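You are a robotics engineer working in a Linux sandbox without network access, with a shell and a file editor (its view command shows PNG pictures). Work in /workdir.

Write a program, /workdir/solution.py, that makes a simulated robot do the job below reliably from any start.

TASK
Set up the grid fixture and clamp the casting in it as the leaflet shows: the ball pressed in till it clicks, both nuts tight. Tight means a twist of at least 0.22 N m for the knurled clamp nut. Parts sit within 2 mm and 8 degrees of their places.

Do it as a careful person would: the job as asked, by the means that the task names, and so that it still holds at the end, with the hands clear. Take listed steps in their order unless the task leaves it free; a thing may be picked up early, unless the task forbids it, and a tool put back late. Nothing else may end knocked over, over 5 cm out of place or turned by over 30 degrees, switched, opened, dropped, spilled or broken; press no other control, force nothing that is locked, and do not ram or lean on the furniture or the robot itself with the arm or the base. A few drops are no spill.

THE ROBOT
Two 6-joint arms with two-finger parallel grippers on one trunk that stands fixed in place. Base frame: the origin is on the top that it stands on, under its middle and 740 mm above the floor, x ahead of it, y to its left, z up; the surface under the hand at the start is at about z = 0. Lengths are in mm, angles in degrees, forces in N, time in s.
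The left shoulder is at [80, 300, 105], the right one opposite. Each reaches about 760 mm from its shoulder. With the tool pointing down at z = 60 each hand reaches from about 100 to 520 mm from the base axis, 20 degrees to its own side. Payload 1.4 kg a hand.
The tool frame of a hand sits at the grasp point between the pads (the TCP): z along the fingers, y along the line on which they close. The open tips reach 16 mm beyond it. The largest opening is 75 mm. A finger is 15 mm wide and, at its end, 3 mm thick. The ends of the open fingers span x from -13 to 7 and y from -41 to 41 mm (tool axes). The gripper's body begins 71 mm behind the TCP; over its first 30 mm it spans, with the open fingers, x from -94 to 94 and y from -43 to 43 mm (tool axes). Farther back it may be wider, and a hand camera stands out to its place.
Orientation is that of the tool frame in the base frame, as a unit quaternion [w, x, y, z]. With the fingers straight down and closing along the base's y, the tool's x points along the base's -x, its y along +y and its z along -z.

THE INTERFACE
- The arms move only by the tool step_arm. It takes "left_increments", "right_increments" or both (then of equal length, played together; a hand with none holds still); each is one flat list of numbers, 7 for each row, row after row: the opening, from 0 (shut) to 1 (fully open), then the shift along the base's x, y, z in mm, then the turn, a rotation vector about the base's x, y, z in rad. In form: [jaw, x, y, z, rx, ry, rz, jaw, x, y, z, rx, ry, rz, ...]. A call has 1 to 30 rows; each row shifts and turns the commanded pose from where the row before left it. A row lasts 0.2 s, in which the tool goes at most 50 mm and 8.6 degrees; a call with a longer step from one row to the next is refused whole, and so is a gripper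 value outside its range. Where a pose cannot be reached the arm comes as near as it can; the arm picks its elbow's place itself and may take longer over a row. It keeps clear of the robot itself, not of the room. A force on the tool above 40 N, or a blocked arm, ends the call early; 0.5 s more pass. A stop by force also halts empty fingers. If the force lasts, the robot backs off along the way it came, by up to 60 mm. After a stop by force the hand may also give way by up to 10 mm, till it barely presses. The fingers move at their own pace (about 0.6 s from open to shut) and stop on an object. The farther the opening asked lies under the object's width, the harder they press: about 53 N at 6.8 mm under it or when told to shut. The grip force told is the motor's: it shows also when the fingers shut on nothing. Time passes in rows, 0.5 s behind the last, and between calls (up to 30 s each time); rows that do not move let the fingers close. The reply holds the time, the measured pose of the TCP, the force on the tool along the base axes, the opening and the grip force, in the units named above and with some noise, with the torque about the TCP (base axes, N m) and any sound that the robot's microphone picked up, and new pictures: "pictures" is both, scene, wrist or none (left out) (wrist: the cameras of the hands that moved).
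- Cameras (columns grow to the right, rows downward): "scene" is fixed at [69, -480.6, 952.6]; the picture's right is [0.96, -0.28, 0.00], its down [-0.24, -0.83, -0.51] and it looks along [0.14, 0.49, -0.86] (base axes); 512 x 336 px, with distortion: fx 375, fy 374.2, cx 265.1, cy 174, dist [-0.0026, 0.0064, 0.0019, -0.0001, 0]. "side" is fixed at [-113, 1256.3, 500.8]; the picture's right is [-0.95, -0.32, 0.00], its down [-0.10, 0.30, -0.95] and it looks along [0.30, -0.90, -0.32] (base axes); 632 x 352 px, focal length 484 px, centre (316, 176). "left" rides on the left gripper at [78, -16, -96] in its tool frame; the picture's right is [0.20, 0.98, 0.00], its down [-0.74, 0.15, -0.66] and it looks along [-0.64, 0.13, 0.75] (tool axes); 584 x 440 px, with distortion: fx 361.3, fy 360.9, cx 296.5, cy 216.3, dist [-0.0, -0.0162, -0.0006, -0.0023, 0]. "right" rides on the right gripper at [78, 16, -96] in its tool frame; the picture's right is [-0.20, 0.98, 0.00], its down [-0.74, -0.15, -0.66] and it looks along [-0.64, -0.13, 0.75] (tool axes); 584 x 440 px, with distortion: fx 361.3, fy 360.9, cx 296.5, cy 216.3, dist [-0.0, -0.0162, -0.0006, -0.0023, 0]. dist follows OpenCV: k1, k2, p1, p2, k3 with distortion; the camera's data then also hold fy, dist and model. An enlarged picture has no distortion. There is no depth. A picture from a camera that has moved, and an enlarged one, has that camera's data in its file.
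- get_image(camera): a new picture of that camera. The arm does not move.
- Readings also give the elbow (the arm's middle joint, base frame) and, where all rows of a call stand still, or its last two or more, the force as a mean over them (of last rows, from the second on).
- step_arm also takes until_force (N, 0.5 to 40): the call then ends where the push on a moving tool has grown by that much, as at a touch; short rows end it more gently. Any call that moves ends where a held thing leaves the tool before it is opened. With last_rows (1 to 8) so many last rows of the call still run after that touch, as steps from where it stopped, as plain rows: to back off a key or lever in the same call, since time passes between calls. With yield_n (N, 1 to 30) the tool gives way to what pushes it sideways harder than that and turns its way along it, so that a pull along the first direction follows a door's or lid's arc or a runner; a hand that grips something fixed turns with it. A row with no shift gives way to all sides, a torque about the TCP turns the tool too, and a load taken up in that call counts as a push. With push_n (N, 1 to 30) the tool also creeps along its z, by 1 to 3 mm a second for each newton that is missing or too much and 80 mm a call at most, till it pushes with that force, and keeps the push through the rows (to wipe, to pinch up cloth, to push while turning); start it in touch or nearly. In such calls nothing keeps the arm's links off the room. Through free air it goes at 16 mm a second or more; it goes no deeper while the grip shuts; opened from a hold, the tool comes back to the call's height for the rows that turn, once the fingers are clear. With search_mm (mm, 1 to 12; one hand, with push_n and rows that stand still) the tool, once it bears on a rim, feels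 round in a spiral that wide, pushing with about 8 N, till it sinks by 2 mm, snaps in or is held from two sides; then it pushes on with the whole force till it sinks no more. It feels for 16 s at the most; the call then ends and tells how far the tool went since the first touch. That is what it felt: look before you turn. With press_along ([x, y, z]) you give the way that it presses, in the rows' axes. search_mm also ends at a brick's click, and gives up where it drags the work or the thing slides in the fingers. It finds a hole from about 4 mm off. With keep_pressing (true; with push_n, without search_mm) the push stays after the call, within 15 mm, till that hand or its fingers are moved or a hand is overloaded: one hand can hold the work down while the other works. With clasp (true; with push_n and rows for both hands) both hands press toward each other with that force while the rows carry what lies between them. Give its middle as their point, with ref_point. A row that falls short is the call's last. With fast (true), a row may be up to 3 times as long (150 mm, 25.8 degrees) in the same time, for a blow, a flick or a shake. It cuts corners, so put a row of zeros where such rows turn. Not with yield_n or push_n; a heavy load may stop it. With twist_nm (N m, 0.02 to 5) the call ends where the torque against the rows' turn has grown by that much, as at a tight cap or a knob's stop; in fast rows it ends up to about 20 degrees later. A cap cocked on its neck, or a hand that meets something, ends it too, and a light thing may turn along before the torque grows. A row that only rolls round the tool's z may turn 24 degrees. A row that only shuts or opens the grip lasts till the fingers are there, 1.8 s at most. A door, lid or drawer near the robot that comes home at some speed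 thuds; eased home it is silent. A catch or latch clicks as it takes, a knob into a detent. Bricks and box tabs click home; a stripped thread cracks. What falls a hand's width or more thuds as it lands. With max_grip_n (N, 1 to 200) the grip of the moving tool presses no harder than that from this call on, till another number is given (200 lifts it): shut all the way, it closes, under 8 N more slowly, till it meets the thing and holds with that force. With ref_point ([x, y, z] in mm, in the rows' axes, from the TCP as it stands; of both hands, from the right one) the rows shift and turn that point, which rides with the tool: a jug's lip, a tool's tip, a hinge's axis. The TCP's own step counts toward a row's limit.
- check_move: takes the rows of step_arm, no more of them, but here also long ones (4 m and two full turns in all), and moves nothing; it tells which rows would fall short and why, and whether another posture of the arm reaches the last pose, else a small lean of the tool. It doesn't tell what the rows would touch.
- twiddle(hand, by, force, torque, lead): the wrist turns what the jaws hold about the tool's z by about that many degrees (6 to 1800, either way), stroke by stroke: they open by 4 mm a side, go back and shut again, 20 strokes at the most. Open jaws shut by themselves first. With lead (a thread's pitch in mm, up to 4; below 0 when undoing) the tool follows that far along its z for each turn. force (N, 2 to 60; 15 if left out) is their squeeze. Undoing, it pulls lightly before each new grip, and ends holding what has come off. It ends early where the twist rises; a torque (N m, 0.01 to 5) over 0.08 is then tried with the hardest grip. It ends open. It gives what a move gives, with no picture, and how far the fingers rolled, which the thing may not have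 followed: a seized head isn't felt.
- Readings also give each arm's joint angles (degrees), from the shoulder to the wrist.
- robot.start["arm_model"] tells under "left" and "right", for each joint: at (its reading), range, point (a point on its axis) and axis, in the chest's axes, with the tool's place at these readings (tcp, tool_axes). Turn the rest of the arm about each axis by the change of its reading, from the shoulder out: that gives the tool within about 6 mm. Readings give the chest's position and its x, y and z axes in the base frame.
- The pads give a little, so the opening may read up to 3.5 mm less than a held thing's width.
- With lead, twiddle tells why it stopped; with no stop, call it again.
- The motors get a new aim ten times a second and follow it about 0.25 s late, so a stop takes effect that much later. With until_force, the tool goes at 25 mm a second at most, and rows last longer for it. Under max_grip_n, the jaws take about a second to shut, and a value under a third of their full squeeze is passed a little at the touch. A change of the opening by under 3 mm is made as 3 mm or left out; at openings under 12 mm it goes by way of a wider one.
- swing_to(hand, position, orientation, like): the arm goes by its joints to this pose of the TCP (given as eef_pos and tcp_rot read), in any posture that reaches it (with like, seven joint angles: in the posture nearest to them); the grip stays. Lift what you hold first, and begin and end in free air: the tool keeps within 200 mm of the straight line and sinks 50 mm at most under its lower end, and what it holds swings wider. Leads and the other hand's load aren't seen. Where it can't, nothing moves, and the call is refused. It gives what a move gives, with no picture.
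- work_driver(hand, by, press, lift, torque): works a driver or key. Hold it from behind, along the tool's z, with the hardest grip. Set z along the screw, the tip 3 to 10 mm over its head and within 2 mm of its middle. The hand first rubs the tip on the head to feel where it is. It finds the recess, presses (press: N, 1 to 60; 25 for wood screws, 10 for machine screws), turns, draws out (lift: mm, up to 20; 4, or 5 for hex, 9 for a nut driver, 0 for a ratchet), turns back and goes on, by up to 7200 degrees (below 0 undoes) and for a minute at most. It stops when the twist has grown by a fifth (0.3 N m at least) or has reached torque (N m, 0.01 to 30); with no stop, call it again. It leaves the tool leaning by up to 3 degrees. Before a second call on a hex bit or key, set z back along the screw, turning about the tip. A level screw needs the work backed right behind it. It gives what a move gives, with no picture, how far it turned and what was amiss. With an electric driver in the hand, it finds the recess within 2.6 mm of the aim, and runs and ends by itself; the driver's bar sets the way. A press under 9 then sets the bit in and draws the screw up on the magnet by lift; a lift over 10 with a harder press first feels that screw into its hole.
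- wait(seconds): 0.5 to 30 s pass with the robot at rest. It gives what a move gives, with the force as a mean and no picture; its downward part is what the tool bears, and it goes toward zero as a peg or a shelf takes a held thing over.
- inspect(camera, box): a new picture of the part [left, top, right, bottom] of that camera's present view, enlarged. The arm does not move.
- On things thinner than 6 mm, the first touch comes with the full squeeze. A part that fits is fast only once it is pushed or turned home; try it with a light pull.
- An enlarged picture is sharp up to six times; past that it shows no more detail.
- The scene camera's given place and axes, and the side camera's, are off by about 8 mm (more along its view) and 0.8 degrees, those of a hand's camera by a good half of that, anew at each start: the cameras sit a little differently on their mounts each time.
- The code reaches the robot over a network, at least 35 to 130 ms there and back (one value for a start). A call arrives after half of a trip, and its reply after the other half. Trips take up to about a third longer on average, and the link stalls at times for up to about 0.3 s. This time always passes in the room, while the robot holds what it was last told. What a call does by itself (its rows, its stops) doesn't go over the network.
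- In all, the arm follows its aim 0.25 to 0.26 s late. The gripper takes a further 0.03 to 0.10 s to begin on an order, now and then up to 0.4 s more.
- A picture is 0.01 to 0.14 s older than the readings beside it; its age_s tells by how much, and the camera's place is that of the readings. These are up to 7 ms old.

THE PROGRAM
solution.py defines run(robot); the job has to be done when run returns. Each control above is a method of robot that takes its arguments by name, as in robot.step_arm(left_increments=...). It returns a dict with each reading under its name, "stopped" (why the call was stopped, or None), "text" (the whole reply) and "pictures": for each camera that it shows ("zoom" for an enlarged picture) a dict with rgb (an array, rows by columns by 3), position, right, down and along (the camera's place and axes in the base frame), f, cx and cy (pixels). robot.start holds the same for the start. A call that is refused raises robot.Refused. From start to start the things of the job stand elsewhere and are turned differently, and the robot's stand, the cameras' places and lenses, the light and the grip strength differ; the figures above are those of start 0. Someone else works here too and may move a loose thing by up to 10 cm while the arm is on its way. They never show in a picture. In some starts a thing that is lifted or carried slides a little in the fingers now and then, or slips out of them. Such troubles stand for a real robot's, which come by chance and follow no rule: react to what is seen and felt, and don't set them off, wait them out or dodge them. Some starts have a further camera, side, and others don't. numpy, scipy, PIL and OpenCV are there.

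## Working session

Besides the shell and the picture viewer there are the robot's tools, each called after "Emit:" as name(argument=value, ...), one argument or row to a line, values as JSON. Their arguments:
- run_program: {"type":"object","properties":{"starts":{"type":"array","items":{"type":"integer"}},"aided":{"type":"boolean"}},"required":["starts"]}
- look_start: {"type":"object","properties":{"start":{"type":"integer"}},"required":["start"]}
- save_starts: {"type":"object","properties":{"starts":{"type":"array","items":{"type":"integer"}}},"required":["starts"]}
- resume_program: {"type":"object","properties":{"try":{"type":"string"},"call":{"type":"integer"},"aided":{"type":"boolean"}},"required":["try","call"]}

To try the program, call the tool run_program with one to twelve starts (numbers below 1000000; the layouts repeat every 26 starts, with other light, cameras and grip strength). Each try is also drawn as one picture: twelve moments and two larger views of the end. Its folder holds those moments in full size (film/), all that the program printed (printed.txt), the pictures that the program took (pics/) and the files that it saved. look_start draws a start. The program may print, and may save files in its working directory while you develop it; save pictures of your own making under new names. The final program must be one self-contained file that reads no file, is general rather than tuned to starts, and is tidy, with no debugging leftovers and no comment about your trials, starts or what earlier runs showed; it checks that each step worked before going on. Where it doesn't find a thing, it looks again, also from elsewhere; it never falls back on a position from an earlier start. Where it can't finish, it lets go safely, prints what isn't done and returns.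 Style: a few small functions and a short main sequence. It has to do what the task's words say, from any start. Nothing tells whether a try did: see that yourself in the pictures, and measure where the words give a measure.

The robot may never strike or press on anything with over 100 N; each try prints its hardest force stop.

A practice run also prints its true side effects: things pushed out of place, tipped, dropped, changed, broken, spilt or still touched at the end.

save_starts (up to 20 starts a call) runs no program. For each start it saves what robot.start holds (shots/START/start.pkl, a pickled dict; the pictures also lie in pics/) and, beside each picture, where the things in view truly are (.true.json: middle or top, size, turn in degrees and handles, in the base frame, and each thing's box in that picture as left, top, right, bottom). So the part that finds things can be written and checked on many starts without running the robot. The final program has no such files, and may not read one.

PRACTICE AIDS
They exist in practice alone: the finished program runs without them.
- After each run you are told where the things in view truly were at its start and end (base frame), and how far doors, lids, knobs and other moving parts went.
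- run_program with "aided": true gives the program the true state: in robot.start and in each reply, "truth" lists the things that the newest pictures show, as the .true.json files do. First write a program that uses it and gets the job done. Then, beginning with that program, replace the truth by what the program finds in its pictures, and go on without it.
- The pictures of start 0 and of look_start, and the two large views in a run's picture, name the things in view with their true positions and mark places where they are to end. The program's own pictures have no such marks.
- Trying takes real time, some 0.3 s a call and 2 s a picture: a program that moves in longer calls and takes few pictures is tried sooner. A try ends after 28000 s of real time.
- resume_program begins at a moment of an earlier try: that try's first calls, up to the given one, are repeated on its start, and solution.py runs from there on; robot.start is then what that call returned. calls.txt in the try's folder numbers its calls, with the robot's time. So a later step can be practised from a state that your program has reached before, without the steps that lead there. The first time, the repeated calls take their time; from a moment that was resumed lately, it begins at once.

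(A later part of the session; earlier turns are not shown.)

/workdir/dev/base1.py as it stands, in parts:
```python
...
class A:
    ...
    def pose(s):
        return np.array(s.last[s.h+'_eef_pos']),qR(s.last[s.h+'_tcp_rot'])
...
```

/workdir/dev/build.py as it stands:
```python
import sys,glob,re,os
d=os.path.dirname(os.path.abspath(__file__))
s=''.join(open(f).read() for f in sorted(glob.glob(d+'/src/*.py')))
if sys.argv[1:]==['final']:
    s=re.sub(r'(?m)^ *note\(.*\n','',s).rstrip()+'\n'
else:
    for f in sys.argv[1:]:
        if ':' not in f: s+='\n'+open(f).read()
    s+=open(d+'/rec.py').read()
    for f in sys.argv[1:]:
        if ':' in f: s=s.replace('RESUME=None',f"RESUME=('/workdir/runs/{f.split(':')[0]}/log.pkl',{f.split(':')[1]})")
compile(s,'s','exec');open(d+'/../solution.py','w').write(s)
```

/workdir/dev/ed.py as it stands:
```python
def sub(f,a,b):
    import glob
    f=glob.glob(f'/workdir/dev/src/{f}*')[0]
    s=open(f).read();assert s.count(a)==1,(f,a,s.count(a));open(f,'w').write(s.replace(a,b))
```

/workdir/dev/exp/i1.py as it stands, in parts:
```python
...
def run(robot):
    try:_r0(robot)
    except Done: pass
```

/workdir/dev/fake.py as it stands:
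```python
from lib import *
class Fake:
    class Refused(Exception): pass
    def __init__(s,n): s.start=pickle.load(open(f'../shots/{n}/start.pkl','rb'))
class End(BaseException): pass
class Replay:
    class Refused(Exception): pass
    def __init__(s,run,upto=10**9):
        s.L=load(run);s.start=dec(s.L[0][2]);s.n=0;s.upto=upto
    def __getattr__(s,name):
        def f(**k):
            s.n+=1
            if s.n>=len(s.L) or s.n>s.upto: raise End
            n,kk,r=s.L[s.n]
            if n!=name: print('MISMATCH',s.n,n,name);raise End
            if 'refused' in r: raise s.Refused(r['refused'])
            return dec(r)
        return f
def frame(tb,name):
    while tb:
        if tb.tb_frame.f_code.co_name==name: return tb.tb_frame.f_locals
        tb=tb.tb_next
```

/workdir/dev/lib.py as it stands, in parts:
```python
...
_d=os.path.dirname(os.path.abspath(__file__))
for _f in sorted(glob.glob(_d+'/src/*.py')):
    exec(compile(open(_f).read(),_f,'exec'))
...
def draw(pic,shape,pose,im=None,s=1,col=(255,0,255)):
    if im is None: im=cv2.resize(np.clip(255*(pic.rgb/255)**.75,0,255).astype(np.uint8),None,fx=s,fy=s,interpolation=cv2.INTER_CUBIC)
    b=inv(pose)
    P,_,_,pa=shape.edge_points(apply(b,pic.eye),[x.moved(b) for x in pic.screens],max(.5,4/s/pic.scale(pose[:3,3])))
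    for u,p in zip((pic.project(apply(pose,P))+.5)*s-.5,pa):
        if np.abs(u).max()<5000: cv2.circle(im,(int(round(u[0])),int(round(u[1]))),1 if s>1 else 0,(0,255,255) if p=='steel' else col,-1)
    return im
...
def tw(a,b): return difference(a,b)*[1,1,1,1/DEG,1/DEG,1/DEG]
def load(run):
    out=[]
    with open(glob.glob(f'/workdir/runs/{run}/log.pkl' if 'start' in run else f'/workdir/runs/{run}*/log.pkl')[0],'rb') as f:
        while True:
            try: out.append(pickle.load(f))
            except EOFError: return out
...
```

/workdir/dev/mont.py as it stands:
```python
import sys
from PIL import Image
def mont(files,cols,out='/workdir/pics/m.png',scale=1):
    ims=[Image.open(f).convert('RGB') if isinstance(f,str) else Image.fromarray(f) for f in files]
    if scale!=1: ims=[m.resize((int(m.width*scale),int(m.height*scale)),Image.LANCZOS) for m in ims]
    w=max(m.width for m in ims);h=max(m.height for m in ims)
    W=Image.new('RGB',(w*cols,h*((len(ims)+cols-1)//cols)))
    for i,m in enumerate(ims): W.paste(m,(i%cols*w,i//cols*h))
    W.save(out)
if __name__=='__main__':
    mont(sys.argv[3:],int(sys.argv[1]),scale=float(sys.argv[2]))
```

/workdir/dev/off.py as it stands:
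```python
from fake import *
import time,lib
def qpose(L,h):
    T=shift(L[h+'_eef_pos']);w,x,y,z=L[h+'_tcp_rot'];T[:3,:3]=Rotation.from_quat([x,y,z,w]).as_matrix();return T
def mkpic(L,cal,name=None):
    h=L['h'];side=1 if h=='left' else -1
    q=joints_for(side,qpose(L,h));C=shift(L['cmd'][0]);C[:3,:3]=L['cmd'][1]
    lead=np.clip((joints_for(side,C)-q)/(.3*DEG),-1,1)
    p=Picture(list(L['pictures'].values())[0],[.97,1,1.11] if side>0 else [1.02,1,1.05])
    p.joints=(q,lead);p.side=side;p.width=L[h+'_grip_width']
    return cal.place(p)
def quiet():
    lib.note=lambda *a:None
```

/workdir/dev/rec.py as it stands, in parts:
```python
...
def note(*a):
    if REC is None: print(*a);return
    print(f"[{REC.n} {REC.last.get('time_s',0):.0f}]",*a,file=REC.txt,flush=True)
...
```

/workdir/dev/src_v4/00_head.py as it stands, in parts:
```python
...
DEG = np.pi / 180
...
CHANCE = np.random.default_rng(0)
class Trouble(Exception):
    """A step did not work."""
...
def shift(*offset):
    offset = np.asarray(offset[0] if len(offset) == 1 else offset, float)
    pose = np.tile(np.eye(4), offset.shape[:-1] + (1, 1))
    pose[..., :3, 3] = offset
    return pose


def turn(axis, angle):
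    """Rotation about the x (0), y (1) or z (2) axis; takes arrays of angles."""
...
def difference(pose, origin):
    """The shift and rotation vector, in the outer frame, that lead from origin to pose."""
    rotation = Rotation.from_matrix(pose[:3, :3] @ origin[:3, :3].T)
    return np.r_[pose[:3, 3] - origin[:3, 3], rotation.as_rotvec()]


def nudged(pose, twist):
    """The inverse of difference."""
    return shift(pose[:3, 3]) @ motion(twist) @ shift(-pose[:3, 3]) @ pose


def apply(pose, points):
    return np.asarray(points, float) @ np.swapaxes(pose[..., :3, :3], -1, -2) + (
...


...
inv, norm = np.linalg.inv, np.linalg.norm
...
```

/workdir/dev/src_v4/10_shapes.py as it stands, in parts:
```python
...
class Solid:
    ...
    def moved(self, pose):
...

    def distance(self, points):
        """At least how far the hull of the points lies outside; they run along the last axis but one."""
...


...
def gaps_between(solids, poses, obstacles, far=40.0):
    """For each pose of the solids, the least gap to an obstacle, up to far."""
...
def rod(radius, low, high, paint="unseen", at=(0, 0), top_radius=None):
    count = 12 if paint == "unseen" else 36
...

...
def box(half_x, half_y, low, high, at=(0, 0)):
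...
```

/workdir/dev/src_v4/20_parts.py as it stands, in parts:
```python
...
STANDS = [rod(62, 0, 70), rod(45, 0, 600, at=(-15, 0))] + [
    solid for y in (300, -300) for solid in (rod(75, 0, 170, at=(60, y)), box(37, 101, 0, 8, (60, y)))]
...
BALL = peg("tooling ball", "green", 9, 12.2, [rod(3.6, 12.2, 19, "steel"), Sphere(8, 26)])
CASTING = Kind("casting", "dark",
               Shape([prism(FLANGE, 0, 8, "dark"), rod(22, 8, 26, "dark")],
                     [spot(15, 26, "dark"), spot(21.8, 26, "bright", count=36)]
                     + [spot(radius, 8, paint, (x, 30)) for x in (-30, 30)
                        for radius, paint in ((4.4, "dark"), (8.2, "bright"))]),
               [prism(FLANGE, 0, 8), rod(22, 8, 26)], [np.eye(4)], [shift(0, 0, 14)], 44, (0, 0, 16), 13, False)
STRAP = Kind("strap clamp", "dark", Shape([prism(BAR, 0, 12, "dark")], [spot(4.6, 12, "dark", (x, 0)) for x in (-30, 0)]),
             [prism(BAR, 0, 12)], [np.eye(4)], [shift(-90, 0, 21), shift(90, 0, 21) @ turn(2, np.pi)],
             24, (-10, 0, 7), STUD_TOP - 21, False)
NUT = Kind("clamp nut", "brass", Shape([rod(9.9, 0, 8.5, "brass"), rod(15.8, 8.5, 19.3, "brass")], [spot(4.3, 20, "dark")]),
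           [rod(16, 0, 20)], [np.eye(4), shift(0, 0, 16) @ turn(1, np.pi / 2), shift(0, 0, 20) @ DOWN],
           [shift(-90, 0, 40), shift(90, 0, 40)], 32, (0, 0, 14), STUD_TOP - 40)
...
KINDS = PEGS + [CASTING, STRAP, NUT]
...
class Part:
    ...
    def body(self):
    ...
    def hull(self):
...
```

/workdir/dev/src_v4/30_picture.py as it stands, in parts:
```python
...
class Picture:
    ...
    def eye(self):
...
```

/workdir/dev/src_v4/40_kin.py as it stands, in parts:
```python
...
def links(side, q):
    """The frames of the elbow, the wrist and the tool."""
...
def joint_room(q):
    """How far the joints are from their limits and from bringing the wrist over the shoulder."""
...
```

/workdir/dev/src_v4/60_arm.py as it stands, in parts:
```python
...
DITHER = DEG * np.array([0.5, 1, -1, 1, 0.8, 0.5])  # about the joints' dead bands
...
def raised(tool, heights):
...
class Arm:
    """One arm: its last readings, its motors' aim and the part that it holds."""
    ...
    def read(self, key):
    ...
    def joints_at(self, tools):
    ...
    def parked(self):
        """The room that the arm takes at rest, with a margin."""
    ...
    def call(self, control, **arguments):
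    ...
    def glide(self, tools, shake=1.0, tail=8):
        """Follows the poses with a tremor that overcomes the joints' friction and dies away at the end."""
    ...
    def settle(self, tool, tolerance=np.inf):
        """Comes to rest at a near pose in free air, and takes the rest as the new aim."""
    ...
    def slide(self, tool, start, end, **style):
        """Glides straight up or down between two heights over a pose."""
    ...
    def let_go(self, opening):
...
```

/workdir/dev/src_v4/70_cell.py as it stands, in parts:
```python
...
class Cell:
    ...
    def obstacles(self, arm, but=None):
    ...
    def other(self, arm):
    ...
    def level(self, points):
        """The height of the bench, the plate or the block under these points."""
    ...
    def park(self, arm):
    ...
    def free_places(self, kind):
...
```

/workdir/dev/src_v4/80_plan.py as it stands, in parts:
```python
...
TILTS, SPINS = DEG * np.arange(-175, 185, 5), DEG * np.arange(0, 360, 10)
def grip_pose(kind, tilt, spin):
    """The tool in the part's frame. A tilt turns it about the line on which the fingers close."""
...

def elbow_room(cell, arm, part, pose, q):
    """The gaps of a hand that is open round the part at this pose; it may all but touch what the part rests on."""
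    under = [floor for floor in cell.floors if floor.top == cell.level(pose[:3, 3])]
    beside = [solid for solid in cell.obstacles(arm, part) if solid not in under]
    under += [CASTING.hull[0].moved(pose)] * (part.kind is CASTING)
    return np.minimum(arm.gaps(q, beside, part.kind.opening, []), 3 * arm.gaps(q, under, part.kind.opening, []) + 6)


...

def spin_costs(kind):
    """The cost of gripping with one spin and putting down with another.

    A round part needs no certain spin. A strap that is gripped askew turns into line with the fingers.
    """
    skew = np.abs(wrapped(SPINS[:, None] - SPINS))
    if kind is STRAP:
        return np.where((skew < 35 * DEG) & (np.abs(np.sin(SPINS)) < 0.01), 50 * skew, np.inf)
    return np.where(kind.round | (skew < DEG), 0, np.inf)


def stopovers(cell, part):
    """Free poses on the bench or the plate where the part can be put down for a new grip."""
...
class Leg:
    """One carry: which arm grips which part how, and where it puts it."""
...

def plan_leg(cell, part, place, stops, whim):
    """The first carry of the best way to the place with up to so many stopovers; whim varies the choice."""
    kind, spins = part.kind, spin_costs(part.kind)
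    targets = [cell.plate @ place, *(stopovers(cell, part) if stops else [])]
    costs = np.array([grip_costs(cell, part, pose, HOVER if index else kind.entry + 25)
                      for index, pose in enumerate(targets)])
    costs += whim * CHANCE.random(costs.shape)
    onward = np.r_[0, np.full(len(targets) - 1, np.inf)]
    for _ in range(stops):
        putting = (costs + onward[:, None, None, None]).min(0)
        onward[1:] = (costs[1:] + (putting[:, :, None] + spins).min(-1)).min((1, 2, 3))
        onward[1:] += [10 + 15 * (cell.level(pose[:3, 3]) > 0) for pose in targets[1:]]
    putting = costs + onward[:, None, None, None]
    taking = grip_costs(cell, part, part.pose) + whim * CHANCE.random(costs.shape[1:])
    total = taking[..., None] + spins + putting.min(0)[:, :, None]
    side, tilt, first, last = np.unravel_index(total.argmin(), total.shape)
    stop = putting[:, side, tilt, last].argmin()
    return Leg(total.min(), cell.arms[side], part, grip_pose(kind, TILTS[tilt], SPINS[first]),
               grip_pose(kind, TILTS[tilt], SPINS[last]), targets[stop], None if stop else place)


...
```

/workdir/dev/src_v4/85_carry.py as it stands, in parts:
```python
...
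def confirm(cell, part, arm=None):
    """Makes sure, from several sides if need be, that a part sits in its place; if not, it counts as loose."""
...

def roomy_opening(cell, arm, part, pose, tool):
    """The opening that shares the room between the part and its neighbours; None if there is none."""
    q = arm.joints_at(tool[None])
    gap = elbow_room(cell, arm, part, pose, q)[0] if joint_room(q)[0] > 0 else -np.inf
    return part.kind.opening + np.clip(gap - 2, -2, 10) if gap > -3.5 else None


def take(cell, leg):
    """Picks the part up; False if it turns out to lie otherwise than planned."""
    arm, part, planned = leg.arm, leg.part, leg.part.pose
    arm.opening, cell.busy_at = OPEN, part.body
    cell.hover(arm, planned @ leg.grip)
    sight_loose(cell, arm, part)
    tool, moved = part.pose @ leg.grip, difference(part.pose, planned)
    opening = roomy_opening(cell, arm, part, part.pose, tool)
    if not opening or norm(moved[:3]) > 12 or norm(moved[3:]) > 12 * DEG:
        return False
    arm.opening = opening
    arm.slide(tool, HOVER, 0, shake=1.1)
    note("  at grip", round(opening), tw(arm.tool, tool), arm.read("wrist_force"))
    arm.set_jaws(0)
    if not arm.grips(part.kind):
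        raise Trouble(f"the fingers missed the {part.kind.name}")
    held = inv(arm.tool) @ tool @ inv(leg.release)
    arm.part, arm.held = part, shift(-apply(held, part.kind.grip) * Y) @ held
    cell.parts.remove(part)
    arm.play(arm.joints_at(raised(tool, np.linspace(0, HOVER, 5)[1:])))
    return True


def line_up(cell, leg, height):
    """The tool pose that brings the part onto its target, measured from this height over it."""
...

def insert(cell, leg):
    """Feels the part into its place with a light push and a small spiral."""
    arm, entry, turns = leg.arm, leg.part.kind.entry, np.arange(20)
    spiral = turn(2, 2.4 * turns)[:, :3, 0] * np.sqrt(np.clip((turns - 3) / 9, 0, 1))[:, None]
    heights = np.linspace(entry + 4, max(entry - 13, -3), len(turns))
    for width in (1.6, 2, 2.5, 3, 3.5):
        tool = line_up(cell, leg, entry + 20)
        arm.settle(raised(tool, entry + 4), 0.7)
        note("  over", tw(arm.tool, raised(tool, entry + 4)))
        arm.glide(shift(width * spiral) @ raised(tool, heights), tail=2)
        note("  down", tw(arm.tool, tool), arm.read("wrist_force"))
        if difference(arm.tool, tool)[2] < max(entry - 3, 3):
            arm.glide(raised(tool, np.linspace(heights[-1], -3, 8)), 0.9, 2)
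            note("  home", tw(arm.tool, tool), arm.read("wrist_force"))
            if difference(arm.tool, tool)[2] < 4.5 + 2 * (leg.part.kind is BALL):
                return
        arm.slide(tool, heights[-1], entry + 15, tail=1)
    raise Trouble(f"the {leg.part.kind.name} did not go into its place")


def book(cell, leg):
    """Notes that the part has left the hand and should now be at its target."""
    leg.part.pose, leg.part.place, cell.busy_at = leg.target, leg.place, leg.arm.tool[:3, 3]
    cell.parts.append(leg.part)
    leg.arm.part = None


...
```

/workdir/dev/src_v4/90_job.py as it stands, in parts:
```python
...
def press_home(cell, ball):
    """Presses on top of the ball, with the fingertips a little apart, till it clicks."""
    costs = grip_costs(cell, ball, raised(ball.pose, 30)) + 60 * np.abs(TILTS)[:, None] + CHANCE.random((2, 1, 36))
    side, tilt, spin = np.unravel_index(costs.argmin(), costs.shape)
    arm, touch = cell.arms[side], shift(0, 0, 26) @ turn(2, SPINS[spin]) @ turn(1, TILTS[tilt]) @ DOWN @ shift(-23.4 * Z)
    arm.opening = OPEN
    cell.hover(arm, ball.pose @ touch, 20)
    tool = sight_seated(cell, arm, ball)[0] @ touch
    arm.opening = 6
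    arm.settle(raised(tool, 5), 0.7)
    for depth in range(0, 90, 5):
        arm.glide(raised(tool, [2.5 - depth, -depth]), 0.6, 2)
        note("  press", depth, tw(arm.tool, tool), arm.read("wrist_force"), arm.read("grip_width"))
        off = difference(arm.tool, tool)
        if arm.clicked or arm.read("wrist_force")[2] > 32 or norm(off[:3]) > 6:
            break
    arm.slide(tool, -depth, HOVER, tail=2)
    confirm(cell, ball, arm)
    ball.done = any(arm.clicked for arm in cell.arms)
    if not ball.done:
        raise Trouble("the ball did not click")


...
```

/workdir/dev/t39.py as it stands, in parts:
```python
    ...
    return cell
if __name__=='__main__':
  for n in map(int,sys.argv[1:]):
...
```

```bash
cd /workdir/dev; grep -v "sweep\|\] plate" ../runs/029_start5/notes.txt | cut -c1-250 | sed -n '30,100p'
```

```text
[126 308]   at grip 40 [ 0.65  0.58  1.09  0.03 -0.38 -0.11] [0.7 0.2 0.7]
[131 0]   held 0.69 177 [-0.71 -0.39 -0.95 -0.2  -0.17  0.31]
[132 0]   plate 0.95 877 [-0.35 -0.05  0.85 -0.04 -0.14  0.3 ]
[135 363] peck 1.0 [0. 0.] [ 0.3   0.69 18.82] [-1.34 -0.27  7.63 -0.29  0.61 -0.21] [ 1.  -0.2 -0.1] tip [-1.63 -0.46 -6.47]
[137 370] peck 1.0 [-0.66  0.61] [-0.24  0.86 17.93] [-0.67  0.55  7.04 -0.34  0.47 -0.1 ] [ 1.6 -2.1 -1.1] tip [-0.89  0.34 -7.03]
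[139 376] peck 1.0 [ 0.11 -1.27] [ 1.35 -0.13 16.7 ] [ 0.27  0.74  6.56 -0.03  0.6   0.09] [ 0.   1.8 -0.6] tip [-0.01  0.73 -7.55]
[141 383] peck 1.0 [0.95 1.24] [ 1.42  2.17 17.58] [-0.27  0.87  8.06 -0.19  0.61 -0.16] [-0.2 -1.4  0.4] tip [-0.56  0.73 -6.05]
[143 390] peck 1.0 [-1.77 -0.31] [-0.84  1.02 18.07] [-0.89  0.19 10.62 -0.54  0.13  0.23] [1.2 0.  0.1] tip [-0.92 -0.06 -3.38]
[145 396] peck 1.0 [ 1.7  -1.08] [ 1.8  -0.11 15.8 ] [ 0.97 -1.45 14.41 -0.13 -0.18 -0.35] [-0.9 -0.4  3.9] tip [ 1.08 -1.59  0.45]
[147 403] peck 1.0 [-0.57  2.13] [-1.09  2.74 16.23] [-0.87  0.18  7.93 -0.36  0.47 -0.12] [ 1.1  1.9 -1.4] tip [-1.09 -0.03 -6.14]
[149 410] peck 1.0 [-1.1  -2.11] [-1.01 -1.39 16.25] [-1.43 -0.45  6.82  0.3   0.46 -0.05] [ 2.2 -1.4  0.4] tip [-1.63 -0.31 -7.28]
[151 416] peck 1.0 [2.39 0.87] [ 1.19  1.2  14.94] [ 3.34 -0.4  14.24 -0.75 -0.52  0.2 ] [-0.8  0.3  2.1] tip [ 3.65 -0.76  0.38]
[153 423] peck 1.0 [-2.5   1.03] [-1.89  1.14 16.64] [-1.39  0.4  12.62 -0.55  0.03  0.22] [ 0.8 -0.1  0.8] tip [-1.36  0.15 -1.36]
[155 429] peck 1.0 [ 1.21 -2.58] [ 0.11 -2.7  19.46] [ 1.73 -3.38 13.86 -0.85  0.06  0.05] [-2.2  1.5  2.7] tip [ 1.73 -3.82 -0.11]
[157 436] peck 1.0 [0.89 2.85] [ 0.6   2.91 16.02] [-0.75  0.42  7.9  -0.73  0.62 -0.31] [0.3 1.6 0.1] tip [-1.05 -0.02 -6.17]
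[159 443] peck 1.0 [-2.7  -1.56] [-2.46 -0.05 16.1 ] [-1.87 -0.52  9.2  -0.08  0.09  0.33] [ 0.8 -0.9  0.9] tip [-1.87 -0.52 -4.81]
[161 449] peck 1.0 [ 3.17 -0.7 ] [ 1.35  0.53 14.86] [ 4.43 -2.23 14.31 -0.84 -0.35  0.17] [ 1.  -1.   3.5] tip [ 4.65 -2.64  0.42]
[163 456] peck 1.0 [-1.94  2.75] [-1.86  3.44 17.68] [-0.54  2.42 13.98 -0.56 -0.39  0.17] [-0.5  0.7  3.9] tip [-0.3   2.16  0.08]
[165 462] peck 1.0 [-0.45 -3.46] [ 0.6  -3.58 19.95] [ 1.87 -4.36 14.23 -0.8  -0.21  0.21] [-1.   1.1  2.6] tip [ 2.02 -4.74  0.31]
[167 0]   held 0.69 182 [ 0.45 -0.06 -0.78 -0.05 -0.11  0.07]
[169 472] peck 1.4 [0. 0.] [ 0.51  1.04 19.3 ] [-1.15  0.11  6.85 -0.22  0.76 -0.03] [ 1.2 -0.6  0.9] tip [-1.48 -0.   -7.27]
[171 478] peck 1.4 [-0.66  0.61] [-0.63  1.38 17.23] [-0.59  0.61  6.4  -0.42  0.6  -0.1 ] [ 0.7 -0.6 -0.6] tip [-0.84  0.38 -7.68]
[173 485] peck 1.4 [ 0.11 -1.27] [ 0.74  0.77 17.09] [-0.41  0.42  5.7   0.28  0.8  -0.16] [ 0.7 -0.5 -0.3] tip [-0.76  0.55 -8.45]
[175 492] peck 1.4 [0.95 1.24] [ 0.36  2.4  18.01] [ 0.46  1.12  7.24 -0.52  0.9  -0.23] [-0.1  1.4  0.5] tip [ 0.05  0.82 -6.88]
[177 498] peck 1.4 [-1.77 -0.31] [ 0.33  0.7  18.14] [-0.89  0.31  5.94 -0.22  0.51 -0.02] [ 0.6 -0.8 -0.3] tip [-1.09  0.2  -8.14]
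[179 505] peck 1.4 [ 1.7  -1.08] [ 2.78 -0.23 17.74] [ 4.07 -3.26 14.18 -0.73 -0.52  0.22] [-0.2 -1.2  3. ] tip [ 4.41 -3.6   0.3 ]
[181 512] peck 1.4 [-0.57  2.13] [ 0.71  3.97 16.93] [-0.55  0.98  7.87 -0.3   0.54 -0.48] [ 0.4  1.1 -0.4] tip [-0.79  0.75 -6.21]
[183 518] peck 1.4 [-1.1  -2.11] [ 1.21  0.13 16.33] [ 1.9  -3.03 14.07 -0.62 -0.49  0.13] [ 0.2 -0.6  3.5] tip [ 2.22 -3.32  0.18]
[185 525] peck 1.4 [2.39 0.87] [ 2.88  2.77 18.64] [ 6.02 -0.53 14.06 -0.88 -0.71  0.29] [-0.3 -0.3  2.5] tip [ 6.46 -0.92  0.22]
[187 531] peck 1.4 [-2.5   1.03] [-2.11  2.32 17.61] [-1.26  0.35  6.62 -0.4   0.37  0.02] [ 0.8 -0.5 -0.6] tip [-1.38  0.15 -7.42]
[189 538] peck 1.4 [ 1.21 -2.58] [ 2.62 -0.68 17.98] [ 3.29 -3.32 14.18 -0.45 -0.5   0.23] [ 0.4 -0.4  2.8] tip [ 3.62 -3.51  0.28]
[191 544] peck 1.4 [0.89 2.85] [ 0.05  3.86 18.08] [ 2.42  1.07 13.98 -0.52 -0.4  -0.12] [ 1.  -0.9  2.8] tip [2.68 0.79 0.07]
[193 551] peck 1.4 [-2.7  -1.56] [-0.73  0.92 17.84] [-1.32 -0.21  6.42  0.01  0.49  0.26] [ 0.8 -1.   0. ] tip [-1.5  -0.16 -7.67]
[195 558] peck 1.4 [ 3.17 -0.7 ] [ 3.03  1.79 18.02] [ 5.38 -2.29 14.22 -0.63 -0.47  0.28] [ 0.5 -0.7  1.9] tip [ 5.7  -2.56  0.33]
[197 564] peck 1.4 [-1.94  2.75] [-0.64  4.41 19.01] [ 0.07  2.52 14.09 -0.36 -0.51  0.28] [-0.8  0.9  1.7] tip [0.41 2.39 0.19]
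[199 571] peck 1.4 [-0.45 -3.46] [-0.1  -3.   18.34] [ 2.52 -4.29 13.84 -0.6  -0.54  0.29] [-0.3 -1.4  4.4] tip [ 2.88 -4.55 -0.04]
[201 0]   held 0.72 224 [-0.18  0.03  0.42 -0.07  0.28  0.09]
```

```bash
cd /workdir/dev; sed -i "s#glob.glob(_d+'/src/\*.py')#glob.glob(_d+'/'+os.environ.get('SRC','src')+'/*.py')#" lib.py; head -4 lib.py; cat > coll.py <<'E'
"""Replays runs and keeps the close-ups: SRC=src_v4 python3 coll.py 025_start1 ..."""
from fake import *
import lib,copy
def slim(p):
    p=copy.copy(p);p.rgb=p.rgb.astype(np.float16);return p
for name in sys.argv[1:]:
    lib.CHANCE=np.random.default_rng(0);lib.note=lambda *a:None
    R=Replay(name);out=[];st={}
    if not hasattr(lib,'O'): lib.O=(lib.Arm.close_up,lib.Arm.look,lib.sight_plate,lib.sight_seated,lib.sight_loose,lib.sight_held)
    O=lib.O
    def cu(s,p): st['zoom']=O[0](s,p);return st['zoom']
    def lk(s): st['wide']=O[1](s);return st['wide']
    def sp(c,a): st['plate']=O[2](c,a);return st['plate']
    def ss(c,a,p):
        b=p.pose.copy();r=O[3](c,a,p)
        out.append(dict(t='seated',n=R.n,kind=KINDS.index(p.kind),pic=slim(st['zoom']),plate=st['plate'],place=p.place,before=st['plate']@inv(c.plate)@b,sup=p.support,off=r[1]));return r
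    def sl(c,a,p):
        b=p.pose.copy();st['zoom']=None
        try: O[4](c,a,p)
        finally:
            if st['zoom'] is not None: out.append(dict(t='loose',n=R.n,kind=KINDS.index(p.kind),pic=slim(st['zoom']),before=b,pose=p.pose,sup=p.support,floors=c.floors,plate=c.plate))
    def sh(a):
        b=a.held.copy();O[5](a);out.append(dict(t='held',n=R.n,kind=KINDS.index(a.part.kind),pic=slim(st['zoom']),before=b,held=a.held))
    lib.Arm.close_up,lib.Arm.look,lib.sight_plate,lib.sight_seated,lib.sight_loose,lib.sight_held=cu,lk,sp,ss,sl,sh
    try: lib.run(R)
    except End: pass
    print(name,R.n,len(R.L),len(out),flush=True)
    pickle.dump(out,open(f'cu_{name}.pkl','wb'))
E
export OMP_NUM_THREADS=1 OPENBLAS_NUM_THREADS=1 SRC=src_v4
(nohup python3 coll.py 025_start1 025_start2 025_start4 025_start6 025_start11 > coll1.log 2>&1 &) ; (nohup python3 coll.py 025_start9 025_start10 025_start7 025_start5 > coll2.log 2>&1 &); sleep 2; df -h /workdir | tail -1
python3 - <<'E'
from off import *
L=load('025_start1');h='right'
C=qpose(L[0][2],h)
for i,(n,k,r) in enumerate(L[1:],1):
    if n!='step_arm' or h+'_increments' not in k: continue
    for s in np.reshape(k[h+'_increments'],(-1,7)): C=nudged(C,s[1:])
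    if r.get('stopped'): C=qpose(r,h)
    if i>408: print(i,tw(C,qpose(r,h)),'out of reach' in r['text'])
E
```

```text
import glob,os,pickle,sys
_d=os.path.dirname(os.path.abspath(__file__))
for _f in sorted(glob.glob(_d+'/'+os.environ.get('SRC','src')+'/*.py')):
    exec(compile(open(_f).read(),_f,'exec'))
/dev/vda        252G  4.5G   77G   6% /
409 [-0.1   0.41  1.8  -0.07 -0.32 -0.47] False
410 [-0.2   2.72  1.87  0.47 -0.35 -0.04] False
413 [-3.77  4.25 -3.24  0.87 -0.12  0.12] False
414 [-4.57  1.45 -2.04  0.02  0.58 -0.09] True
415 [-4.57  1.45 -2.04  0.02  0.58 -0.09] False
416 [ 0.03  1.47  1.64 -0.15  0.02 -0.24] False
417 [ -4.42   2.31 -21.95  -0.41   0.5    0.06] True
418 [ -4.52   2.51 -21.95  -0.41   0.5    0.06] False
419 [ -2.87   0.98 -16.4   -0.21   0.15  -0.04] False
420 [ -3.86  -9.18 -27.91  -2.81   0.04  -0.65] True
421 [ -4.16  -9.48 -27.91  -2.86   0.19  -0.62] False
422 [ -5.63  -7.24 -25.83  -2.55   0.56  -0.78] False
423 [ -9.21 -10.07 -35.06  -0.75   1.07  -2.53] True
424 [ -9.11  -9.97 -34.96  -0.78   0.97  -2.43] False
425 [ -8.53 -11.76 -31.68  -1.15   1.03  -2.48] False
426 [ -9.35 -14.11 -47.87  -1.92  -0.13  -2.78] True
427 [ -9.35 -14.01 -47.87  -1.92  -0.13  -2.78] False
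428 [-10.24 -10.3  -44.9   -1.57   0.59  -2.9 ] False
429 [ -9.6  -13.04 -68.39  -1.99  -0.39  -2.86] True
430 [ -9.5  -12.94 -68.29  -1.99  -0.39  -2.86] False
431 [-12.99 -14.31 -68.33  -1.99  -0.14  -2.84] False
432 [-13.64 -15.77 -77.2   -2.01  -0.4   -2.9 ] True
433 [-13.44 -15.47 -76.9   -2.05  -0.5   -2.81] False
434 [-12.62 -14.   -72.83  -1.59  -0.07  -2.96] False
435 [-25.09 -21.27 -73.15  -2.06   1.56  -2.58] True
436 [-24.79 -20.97 -73.15  -1.95   1.5   -2.49] False
437 [-20.38 -15.85 -72.26  -0.81   0.5   -2.62] False
438 [-26.93 -19.2  -88.77  -2.69  -0.65  -2.63] True
439 [-26.63 -19.2  -88.67  -2.7   -0.64  -2.73] False
440 [-26.21 -15.62 -86.    -0.97  -0.61  -2.66] False
441 [ -25.38  -16.93 -108.88   -1.67   -1.82   -2.93] True
442 [ -25.38  -16.93 -108.78   -1.67   -1.82   -2.93] False
443 [ -26.86  -15.6  -108.42   -1.29   -1.12   -2.79] False
444 [ -27.53  -19.26 -104.9     1.19    0.17   -3.18] False
```

```bash
cd /workdir/dev; cat > e1_.py <<'E'
from ed import sub
sub('20','rod(75, 0, 170, at=(60, y))','rod(42, 0, 70, at=(60, y)), rod(55, 60, 160, at=(60, y))')
sub('20','''STANDS = [rod(62, 0, 70), rod(45, 0, 600, at=(-15, 0))] + [
    solid for y in (300, -300) for solid in (rod(42, 0, 70, at=(60, y)), rod(55, 60, 160, at=(60, y)), box(37, 101, 0, 8, (60, y)))]
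UPPER_ARM, FOREARM = box(60, 62, -264, 30),''','''STANDS = [rod(62, 0, 70), rod(45, 0, 600, at=(-15, 0))] + [
    solid for at in ((60, 300), (60, -300))
    for solid in (box(37, 101, 0, 8, at), rod(42, 0, 60, at=at), rod(55, 60, 160, at=at))]
UPPER_ARM, FOREARM = box(38, 40, -264, 30),''')
sub('20','''    @property
    def opening(self):
        """The least opening that is safe round the part."""
        return self.width + (18 if self is STRAP else 8)
''','''    @property
    def ends(self):
        return self.hull[0].points[:, 2].min(), self.hull[-1].top

    def span(self, grip):
        """The part's width between the fingers; grip is the tool in the part's frame."""
        return self.width if abs(grip[2, 1]) < 0.5 else np.ptp(self.ends)

    def opening(self, grip):
        """The least opening that is safe round the part."""
        return self.span(grip) + (18 if self is STRAP else 8)
''')
sub('20','    width: float       # between the fingers\n','    width: float       # across its axis\n')
# arm
sub('60','''    def grips(self, kind):
        return abs(self.read("grip_width") - kind.width + 0.5) < 3.5 and self.read("grip_force") > 10
''','''    def grips(self, width=None):
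        """Whether the fingers are shut on something so wide, or else on the part that they took."""
        width = width or self.part.kind.span(inv(self.held))
        return abs(self.read("grip_width") - width + 0.5) < 3.5 and self.read("grip_force") > 10
''')
sub('60','''    def play(self, rows):
''','''    def increments(self, rows):
        poses = links(self.side, np.vstack([self.aim, rows]))[2]
        steps = [[self.opening / OPEN, *difference(*pair)] for pair in zip(poses[1:], poses)]
        return {f"{self.name}_increments": np.ravel(steps).tolist()}

    def admits(self, stations):
        """Whether the robot finds that it can pass through these joint angles without meeting itself."""
        rows = np.linspace([self.aim, *stations[:-1]], stations, 30 // len(stations) + 1, axis=1)[:, 1:]
        self.call("check_move", **self.increments(np.vstack(rows)))
        return "fall short" not in self.reading["text"]

    def play(self, rows):
''')
sub('60','''            poses = links(self.side, np.vstack([self.aim, rows[first:first + 30]]))[2]
            steps = [[self.opening / OPEN, *difference(*pair)] for pair in zip(poses[1:], poses)]
            self.call("step_arm", pictures="none", **{f"{self.name}_increments": np.ravel(steps).tolist()})
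''','''            self.call("step_arm", pictures="none", **self.increments(rows[first:first + 30]))
''')
sub('60','''            if joint_room(rows).min() >= min(0, joint_room(self.aim)):
                gap, route = max((gap, route), (self.gaps(rows, obstacles).min(), stations), key=lambda way: way[0])
''','''            if joint_room(rows).min() >= min(0, joint_room(self.aim)):
                least = self.gaps(rows, obstacles).min()
                if least > gap and self.admits(stations):
                    gap, route = least, stations
''')
sub('60','''    def glide(self, tools, shake=1.0, tail=8):
        """Follows the poses with a tremor that overcomes the joints' friction and dies away at the end."""
        goals = self.joints_at(np.array(tools))
''','''    def glide(self, tools, shake=1.0, tail=8, push=0.0, at=11 * Z):
        """Follows the poses with a tremor that overcomes the joints' friction and dies away at the end.

        push adds so many newtons straight down at a point of the tool, by way of the joints' springs.
        """
        goals = self.joints_at(np.array(tools))
        heights = (links(self.side, goals[-1] + 1e-3 * np.eye(7, 6))[2] @ np.r_[at, 1])[:, 2]
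        goals = goals - np.multiply.outer(push, (heights[:6] - heights[6]) / STIFFNESS)
''')
sub('60','''OPEN, HOVER = 75.0, 42.0
''','''STIFFNESS = np.array([80, 80, 80, 16, 12, 10])  # of the joints, in N m to a radian
OPEN, HOVER = 75.0, 42.0
''')
sub('70','''    def viewpoints(self, arm, point, distance):
''','''    def admits(self, arm, tool):
        """Whether the robot lets a hand come down on this pose, which is in doubt near its own body."""
        above, q = arm.joints_at(raised(tool, [HOVER, 0]))
        if arm.gaps(np.array([above, q]), STANDS + self.other(arm).parked(), OPEN).min() >= FAR:
            return True
        self.park(self.other(arm))
        sway = 2.5 * DITHER
        return arm.admits([np.r_[q[0], arm.rest[1:]], above + sway, q + sway, q - sway, above - sway])

    def viewpoints(self, arm, point, distance):
''')
sub('10','''def gaps_between(solids, poses, obstacles, far=40.0):
    """For each pose of the solids, the least gap to an obstacle, up to far."""
    gaps, backs = np.full(len(poses), far), inv(poses)''','''def gaps_between(solids, poses, obstacles):
    """For each pose of the solids, the least gap to an obstacle, up to FAR."""
    gaps, backs = np.full(len(poses), FAR), inv(poses)''')
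sub('10','''class Solid:
''','''FAR = 40.0


class Solid:
''')
E
python3 e1_.py; python3 - <<'E'
s=open('/workdir/dev/src/80_plan.py').read()
a=s.index('def elbow_room');b=s.index('def spin_costs')
s=s[:a]+'''def grip_table(kind):
    """All grips, by tilt and spin; two more rows take a lying part by its ends."""
    endwise = shift(np.mean(kind.ends) * Z) @ turn(2, SPINS) @ turn(0, DEG * np.array([[90], [-90]])) @ shift(-9 * Z)
    return np.vstack([grip_pose(kind, *np.meshgrid(TILTS, SPINS, indexing="ij")), endwise])


def elbow_room(cell, arm, part, pose, q, opening):
    """The gaps of a hand that is open round the part at this pose; it may all but touch what the part rests on."""
    under = [floor for floor in cell.floors if floor.top == cell.level(pose[:3, 3])]
    beside = [solid for solid in cell.obstacles(arm, part) if solid not in under]
    under += [CASTING.hull[0].moved(pose)] * (part.kind is CASTING)
    return np.minimum(arm.gaps(q, beside, opening, []), 3 * arm.gaps(q, under, opening, []) + 6)


def grip_costs(cell, part, pose, grips, hover=HOVER):
    """How awkward these grips, all of one span, are for each arm with the part at this pose; inf if they can't be."""
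    tools, opening = pose @ grips.reshape(-1, 4, 4), part.kind.opening(grips[0, 0])
    upright = (tools[:, 2, 2] < -0.5) & (np.abs(tools[:, 2, 1]) < 0.36)
    costs = np.full((2, len(tools)), np.inf)
    for arm, row in zip(cell.arms, costs):
        q, above = (arm.joints_at(raised(tools[upright], z)) for z in (0, hover))
        room = np.minimum(joint_room(q), joint_room(above)) / DEG
        index, q, room = (values[room > 2] for values in (np.flatnonzero(upright), q, room))
        gaps = elbow_room(cell, arm, part, pose, q, opening)
        row[index] = np.where(gaps > -3, 80 / np.clip(gaps, 0.5, 16) - 40 * np.minimum(gaps, 0)
                              + 40 / np.minimum(room, 12)
                              + 12 * (1 + tools[index, 2, 2]) + 40 * np.abs(tools[index, 2, 1])
                              + 0.5 * np.abs(q[:, 5]), np.inf)
    return costs.reshape(2, *grips.shape[:2])


'''+s[b:]
a=s.index('def plan_leg')
s=s[:a]+'''def plan_legs(cell, part, place, stops, whim):
    """For each way to grip the part, the first carry of the best way to the place with up to so many stopovers."""
    kind, spins, grips = part.kind, spin_costs(part.kind), grip_table(part.kind)
    targets = [cell.plate @ place, *(stopovers(cell, part) if stops else [])]
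    hovers = [HOVER, kind.entry + 25] + [HOVER] * (len(targets) - 1)
    costs = np.array([np.hstack([grip_costs(cell, part, pose, rows, hover) for rows in (grips[:-2], grips[-2:])])
                      for pose, hover in zip([part.pose, *targets], hovers)])
    costs += whim * CHANCE.random(costs.shape)
    taking, costs = costs[0], costs[1:]
    onward = np.r_[0, np.full(len(targets) - 1, np.inf)]
    for _ in range(stops):
        putting = (costs + onward[:, None, None, None]).min(0)
        onward[1:] = (costs[1:] + (putting[:, :, None] + spins).min(-1)).min((1, 2, 3))
        onward[1:] += [10 + 15 * (cell.level(pose[:3, 3]) > 0) for pose in targets[1:]]
    putting = costs + onward[:, None, None, None]
    total = taking[..., None] + spins + putting.min(0)[:, :, None]
    for side, tilt, first in np.argwhere(total.min(-1) < np.inf):
        last = total[side, tilt, first].argmin()
        stop = putting[:, side, tilt, last].argmin()
        yield Leg(total[side, tilt, first, last], cell.arms[side], part, grips[tilt, first], grips[tilt, last],
                  targets[stop], None if stop else place)


def cheapest(cell, legs, limit=np.inf):
    """The cheapest of the legs that the robot admits, or None."""
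    return next((leg for leg in sorted(legs, key=lambda leg: leg.cost) if leg.cost < limit
                 and cell.admits(leg.arm, leg.part.pose @ leg.grip)
                 and cell.admits(leg.arm, leg.target @ leg.release)), None)


def choose_leg(cell, kind, whim):
    """The best next carry for any loose part of this kind; whim varies the choice."""
    loose = cell.loose(kind)
    if not loose:
        raise Trouble(f"no loose {kind.name} is to be seen")
    loose = [part for part in loose if cell.floors[1].distance(part.body[None] * [1, 1, 0]) < 0] or loose
    for stops, limit in ((0, 70 + 2 * whim), (2, np.inf)):
        pairs = itertools.product(loose, cell.free_places(kind))
        if leg := cheapest(cell, [leg for pair in pairs for leg in plan_legs(cell, *pair, stops, whim)], limit):
            note("leg", kind.name, np.round(leg.cost), leg.arm.name, "from", leg.part.body, round(leg.part.pose[2, 2]), "tilt", round(np.arccos(-(leg.part.pose @ leg.grip)[2, 2]) / DEG), "to", leg.target[:3, 3], round(leg.target[2, 2]), "tilt", round(np.arccos(-(leg.target @ leg.release)[2, 2]) / DEG), "span", kind.span(leg.grip))
            return leg
    cell.busy_at = loose[0].body
    cell.parts.remove(loose[0])
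    raise Trouble(f"the {kind.name} can't be gripped where it lies")


'''
open('/workdir/dev/src/80_plan.py','w').write(s)
E
grep -n "grips(\|\.opening\|elbow_room\|grip_costs" src/8[5]* src/90*; cat coll1.log coll2.log
```

```text
src/85_carry.py:38:    if not arm.grips(kind):
src/85_carry.py:89:    gap = elbow_room(cell, arm, part, pose, q)[0] if joint_room(q)[0] > 0 else -np.inf
src/85_carry.py:90:    return part.kind.opening + np.clip(gap - 2, -2, 10) if gap > -3.5 else None
src/85_carry.py:96:    arm.opening, cell.busy_at = OPEN, part.body
src/85_carry.py:103:    arm.opening = opening
src/85_carry.py:107:    if not arm.grips(part.kind):
src/85_carry.py:163:    opening = roomy_opening(cell, arm, part, leg.target, tool) or part.kind.opening
src/85_carry.py:175:            if leg.arm.part and leg.arm.grips(leg.part.kind):
src/90_job.py:8:    costs = grip_costs(cell, ball, raised(ball.pose, 30)) + 60 * np.abs(TILTS)[:, None] + CHANCE.random((2, 1, 36))
src/90_job.py:11:    arm.opening = OPEN
src/90_job.py:14:    arm.opening = 6
src/90_job.py:54:        if norm(difference(arm.tool, tools[step])[:3]) > 4 or not arm.grips(NUT):
src/90_job.py:63:    arm.opening, firm = NUT.width + 20, 0
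src/90_job.py:73:        if not arm.grips(NUT) or not sits_well(nut, offset):
```

```bash
cd /workdir/dev; cat > e2_.py <<'E'
from ed import sub
sub('85','    if not arm.grips(kind):\n','    if not arm.grips():\n')
sub('85','''def roomy_opening(cell, arm, part, pose, tool):
    """The opening that shares the room between the part and its neighbours; None if there is none."""
    q = arm.joints_at(tool[None])
    gap = elbow_room(cell, arm, part, pose, q)[0] if joint_room(q)[0] > 0 else -np.inf
    return part.kind.opening + np.clip(gap - 2, -2, 10) if gap > -3.5 else None
''','''def roomy_opening(cell, leg, tool):
    """The opening that shares the room between the part and its neighbours; None if there is none."""
    q, least = leg.arm.joints_at(tool[None]), leg.part.kind.opening(leg.grip)
    gap = elbow_room(cell, leg.arm, leg.part, leg.part.pose, q, least)[0] if joint_room(q)[0] > 0 else -np.inf
    return least + np.clip(gap - 2, -2, 10) if gap > -3.5 else None
''')
sub('85','''    opening = roomy_opening(cell, arm, part, part.pose, tool)
    if not opening or norm(moved[:3]) > 12 or norm(moved[3:]) > 12 * DEG:
''','''    opening = roomy_opening(cell, leg, tool)
    if not opening or norm(moved[:3]) > 12 or norm(moved[3:]) > 12 * DEG or not cell.admits(arm, tool):
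''')
sub('85','    if not arm.grips(part.kind):\n','    if not arm.grips(part.kind.span(leg.grip)):\n')
sub('85','shift(-apply(held, part.kind.grip) * Y) @ held','shift(-(held @ leg.release)[:3, 3] * Y) @ held')
s=open('src/85_carry.py').read()
a=s.index('def insert');b=s.index('def book')
s=s[:a]+'''def peck(arm, tool, entry):
    """Lowers the held part onto its place with a light push; if it sinks, takes it home and says so."""
    heights, push = (np.interp(range(19), [4, 10, 18], values) for values in ([4, -2, -6], [0, 0.5, 2.8]))
    heights = np.maximum(entry + heights, -2)
    arm.glide(raised(tool, heights), 1.1, 4, push, arm.held[:3, 3])
    note("  down", tw(arm.tool, tool), arm.read("wrist_force"))
    if difference(arm.tool, tool)[2] > max(entry - 2, 4):
        return False
    push = np.interp(range(14), [0, 9, 13], [2.8, 2, 0])
    arm.glide(raised(tool, np.interp(range(14), [0, 8], [heights[-1], -2])), 1.0, 1, push, arm.held[:3, 3])
    note("  home", tw(arm.tool, tool), arm.read("wrist_force"))
    return difference(arm.tool, tool)[2] < 4.5 + 2 * (arm.part.kind is BALL)


def insert(cell, leg):
    """Pecks at the place and round it till the part is home, measuring anew now and then."""
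    arm, entry = leg.arm, leg.part.kind.entry
    for counts in ([0, 1, 2, 3], [0, 4, 5, 6], [0, 7, 8, 9, 10], [0, 11, 12, 13, 14, 15]):
        tool = line_up(cell, leg, entry + 20)
        arm.settle(raised(tool, entry + 4), 0.7)
        note("  over", tw(arm.tool, raised(tool, entry + 4)))
        if any(peck(arm, shift(0.9 * np.sqrt(n) * turn(2, 2.4 * n)[:3, 0]) @ tool, entry) for n in counts):
            return
        arm.slide(tool, entry - 6, entry + 15, tail=1)
    raise Trouble(f"the {leg.part.kind.name} did not go into its place")


'''+s[b:]
open('src/85_carry.py','w').write(s)
sub('85','''    opening = roomy_opening(cell, arm, part, leg.target, tool) or part.kind.opening
    book(cell, leg)
    arm.let_go(opening)
''','''    book(cell, leg)
    arm.let_go(roomy_opening(cell, leg, tool) or part.kind.opening(leg.grip))
''')
sub('85','leg.arm.grips(leg.part.kind)','leg.arm.grips()')
sub('90','''    costs = grip_costs(cell, ball, raised(ball.pose, 30)) + 60 * np.abs(TILTS)[:, None] + CHANCE.random((2, 1, 36))
''','''    costs = grip_costs(cell, ball, raised(ball.pose, 30), grip_table(BALL)[:-2])
    costs += 60 * np.abs(TILTS)[:, None] + CHANCE.random(costs.shape)
''')
sub('90','''    for depth in range(0, 90, 5):
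        arm.glide(raised(tool, [2.5 - depth, -depth]), 0.6, 2)
        note("  press", depth, tw(arm.tool, tool), arm.read("wrist_force"), arm.read("grip_width"))
        off = difference(arm.tool, tool)
        if arm.clicked or arm.read("wrist_force")[2] > 32 or norm(off[:3]) > 6:
            break
    arm.slide(tool, -depth, HOVER, tail=2)
    confirm(cell, ball, arm)
    ball.done = any(arm.clicked for arm in cell.arms)
    if not ball.done:
''','''    for push in np.arange(0, 40, 2.5):
        arm.glide(raised(tool, [-2, -2]), 0.6, 2, push, 15 * Z)
        note("  press", push, tw(arm.tool, tool), arm.read("wrist_force"), arm.read("grip_width"))
        if arm.clicked or arm.read("wrist_force")[2] > 32 or norm(difference(arm.tool, tool)[:3]) > 6:
            break
    arm.slide(tool, -5, HOVER, tail=2)
    ball.done = any(arm.clicked for arm in cell.arms)
    if not ball.done:
        confirm(cell, ball, arm)
''')
sub('90','> 4 or not arm.grips(NUT)','> 4 or not arm.grips(NUT.width)')
sub('90','if not arm.grips(NUT) or','if not arm.grips(NUT.width) or')
E
python3 e2_.py; python3 build.py; sleep 400; cat coll1.log coll2.log
```

```text
Stopped: the right arm: a pose was out of reach. Not done: strap clamp, clamp nut
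025_start1 444 445 44
The fixture is set up and the casting is clamped.
025_start2 730 731 74
The fixture is set up and the casting is clamped.
025_start4 712 713 77
The fixture is set up and the casting is clamped.
025_start9 741 742 85
The fixture is set up and the casting is clamped.
025_start10 723 724 78
```

```bash
cd /workdir/dev; sleep 200; cat coll1.log coll2.log | grep 025; cat > t50.py <<'E'
from off import *
def cus(t,names='*'):
    for f in sorted(glob.glob(f'cu_{names}.pkl')):
        for d in pickle.load(open(f,'rb')):
            if d['t']==t:
                d['pic'].rgb=d['pic'].rgb.astype(np.float32);d['run']=f[12:-4];d['K']=KINDS[d['kind']];yield d
if __name__=='__main__':
    D=[d for d in cus('seated') if d['K'] is not NUT]
    for k in KINDS[:-1]: print(k.name,np.array(sorted(d['sup'] for d in D if d['K'] is k)))
    D.sort(key=lambda d:d['sup']);ims=[]
    for d in D[:20]:
        im=draw(d['pic'],d['K'].shape,d['plate']@d['place']@shift(d['off']));cv2.putText(im,f"{d['run']} {d['n']} {d['sup']:.2f} {d['off']}",(5,25),0,.7,(255,0,0),2);ims.append(im)
    mont(ims,5,scale=.65)
E
export OMP_NUM_THREADS=1 OPENBLAS_NUM_THREADS=1; python3 t50.py
```

```text
025_start1 444 445 44
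025_start2 730 731 74
025_start4 712 713 77
025_start6 365 366 31
025_start9 741 742 85
025_start10 723 724 78
025_start7 616 617 60
rest pad [0.5  0.52 0.53 0.62 0.68 0.69 0.7  0.7  0.7  0.7  0.71 0.71 0.72 0.73 0.75 0.75 0.77 0.78 0.8  0.8  0.84]
locating pin [0.42 0.45 0.46 0.47 0.49 0.5  0.59 0.61 0.62 0.65 0.66 0.69 0.73 0.74]
heel post [0.37 0.57 0.58 0.6  0.62 0.62 0.63 0.64 0.68 0.68 0.72 0.73 0.79 0.82]
tooling ball [0.25 0.26 0.26 0.3  0.33 0.33 0.34 0.36 0.36 0.36 0.4  0.42 0.46 0.46 0.46 0.56 0.59 0.64 0.69 0.69]
casting [0.55 0.56 0.58 0.6  0.6  0.6 ]
strap clamp [0.58 0.61 0.63 0.68 0.76 0.8  0.8  0.88 0.89 0.92 0.96]
```

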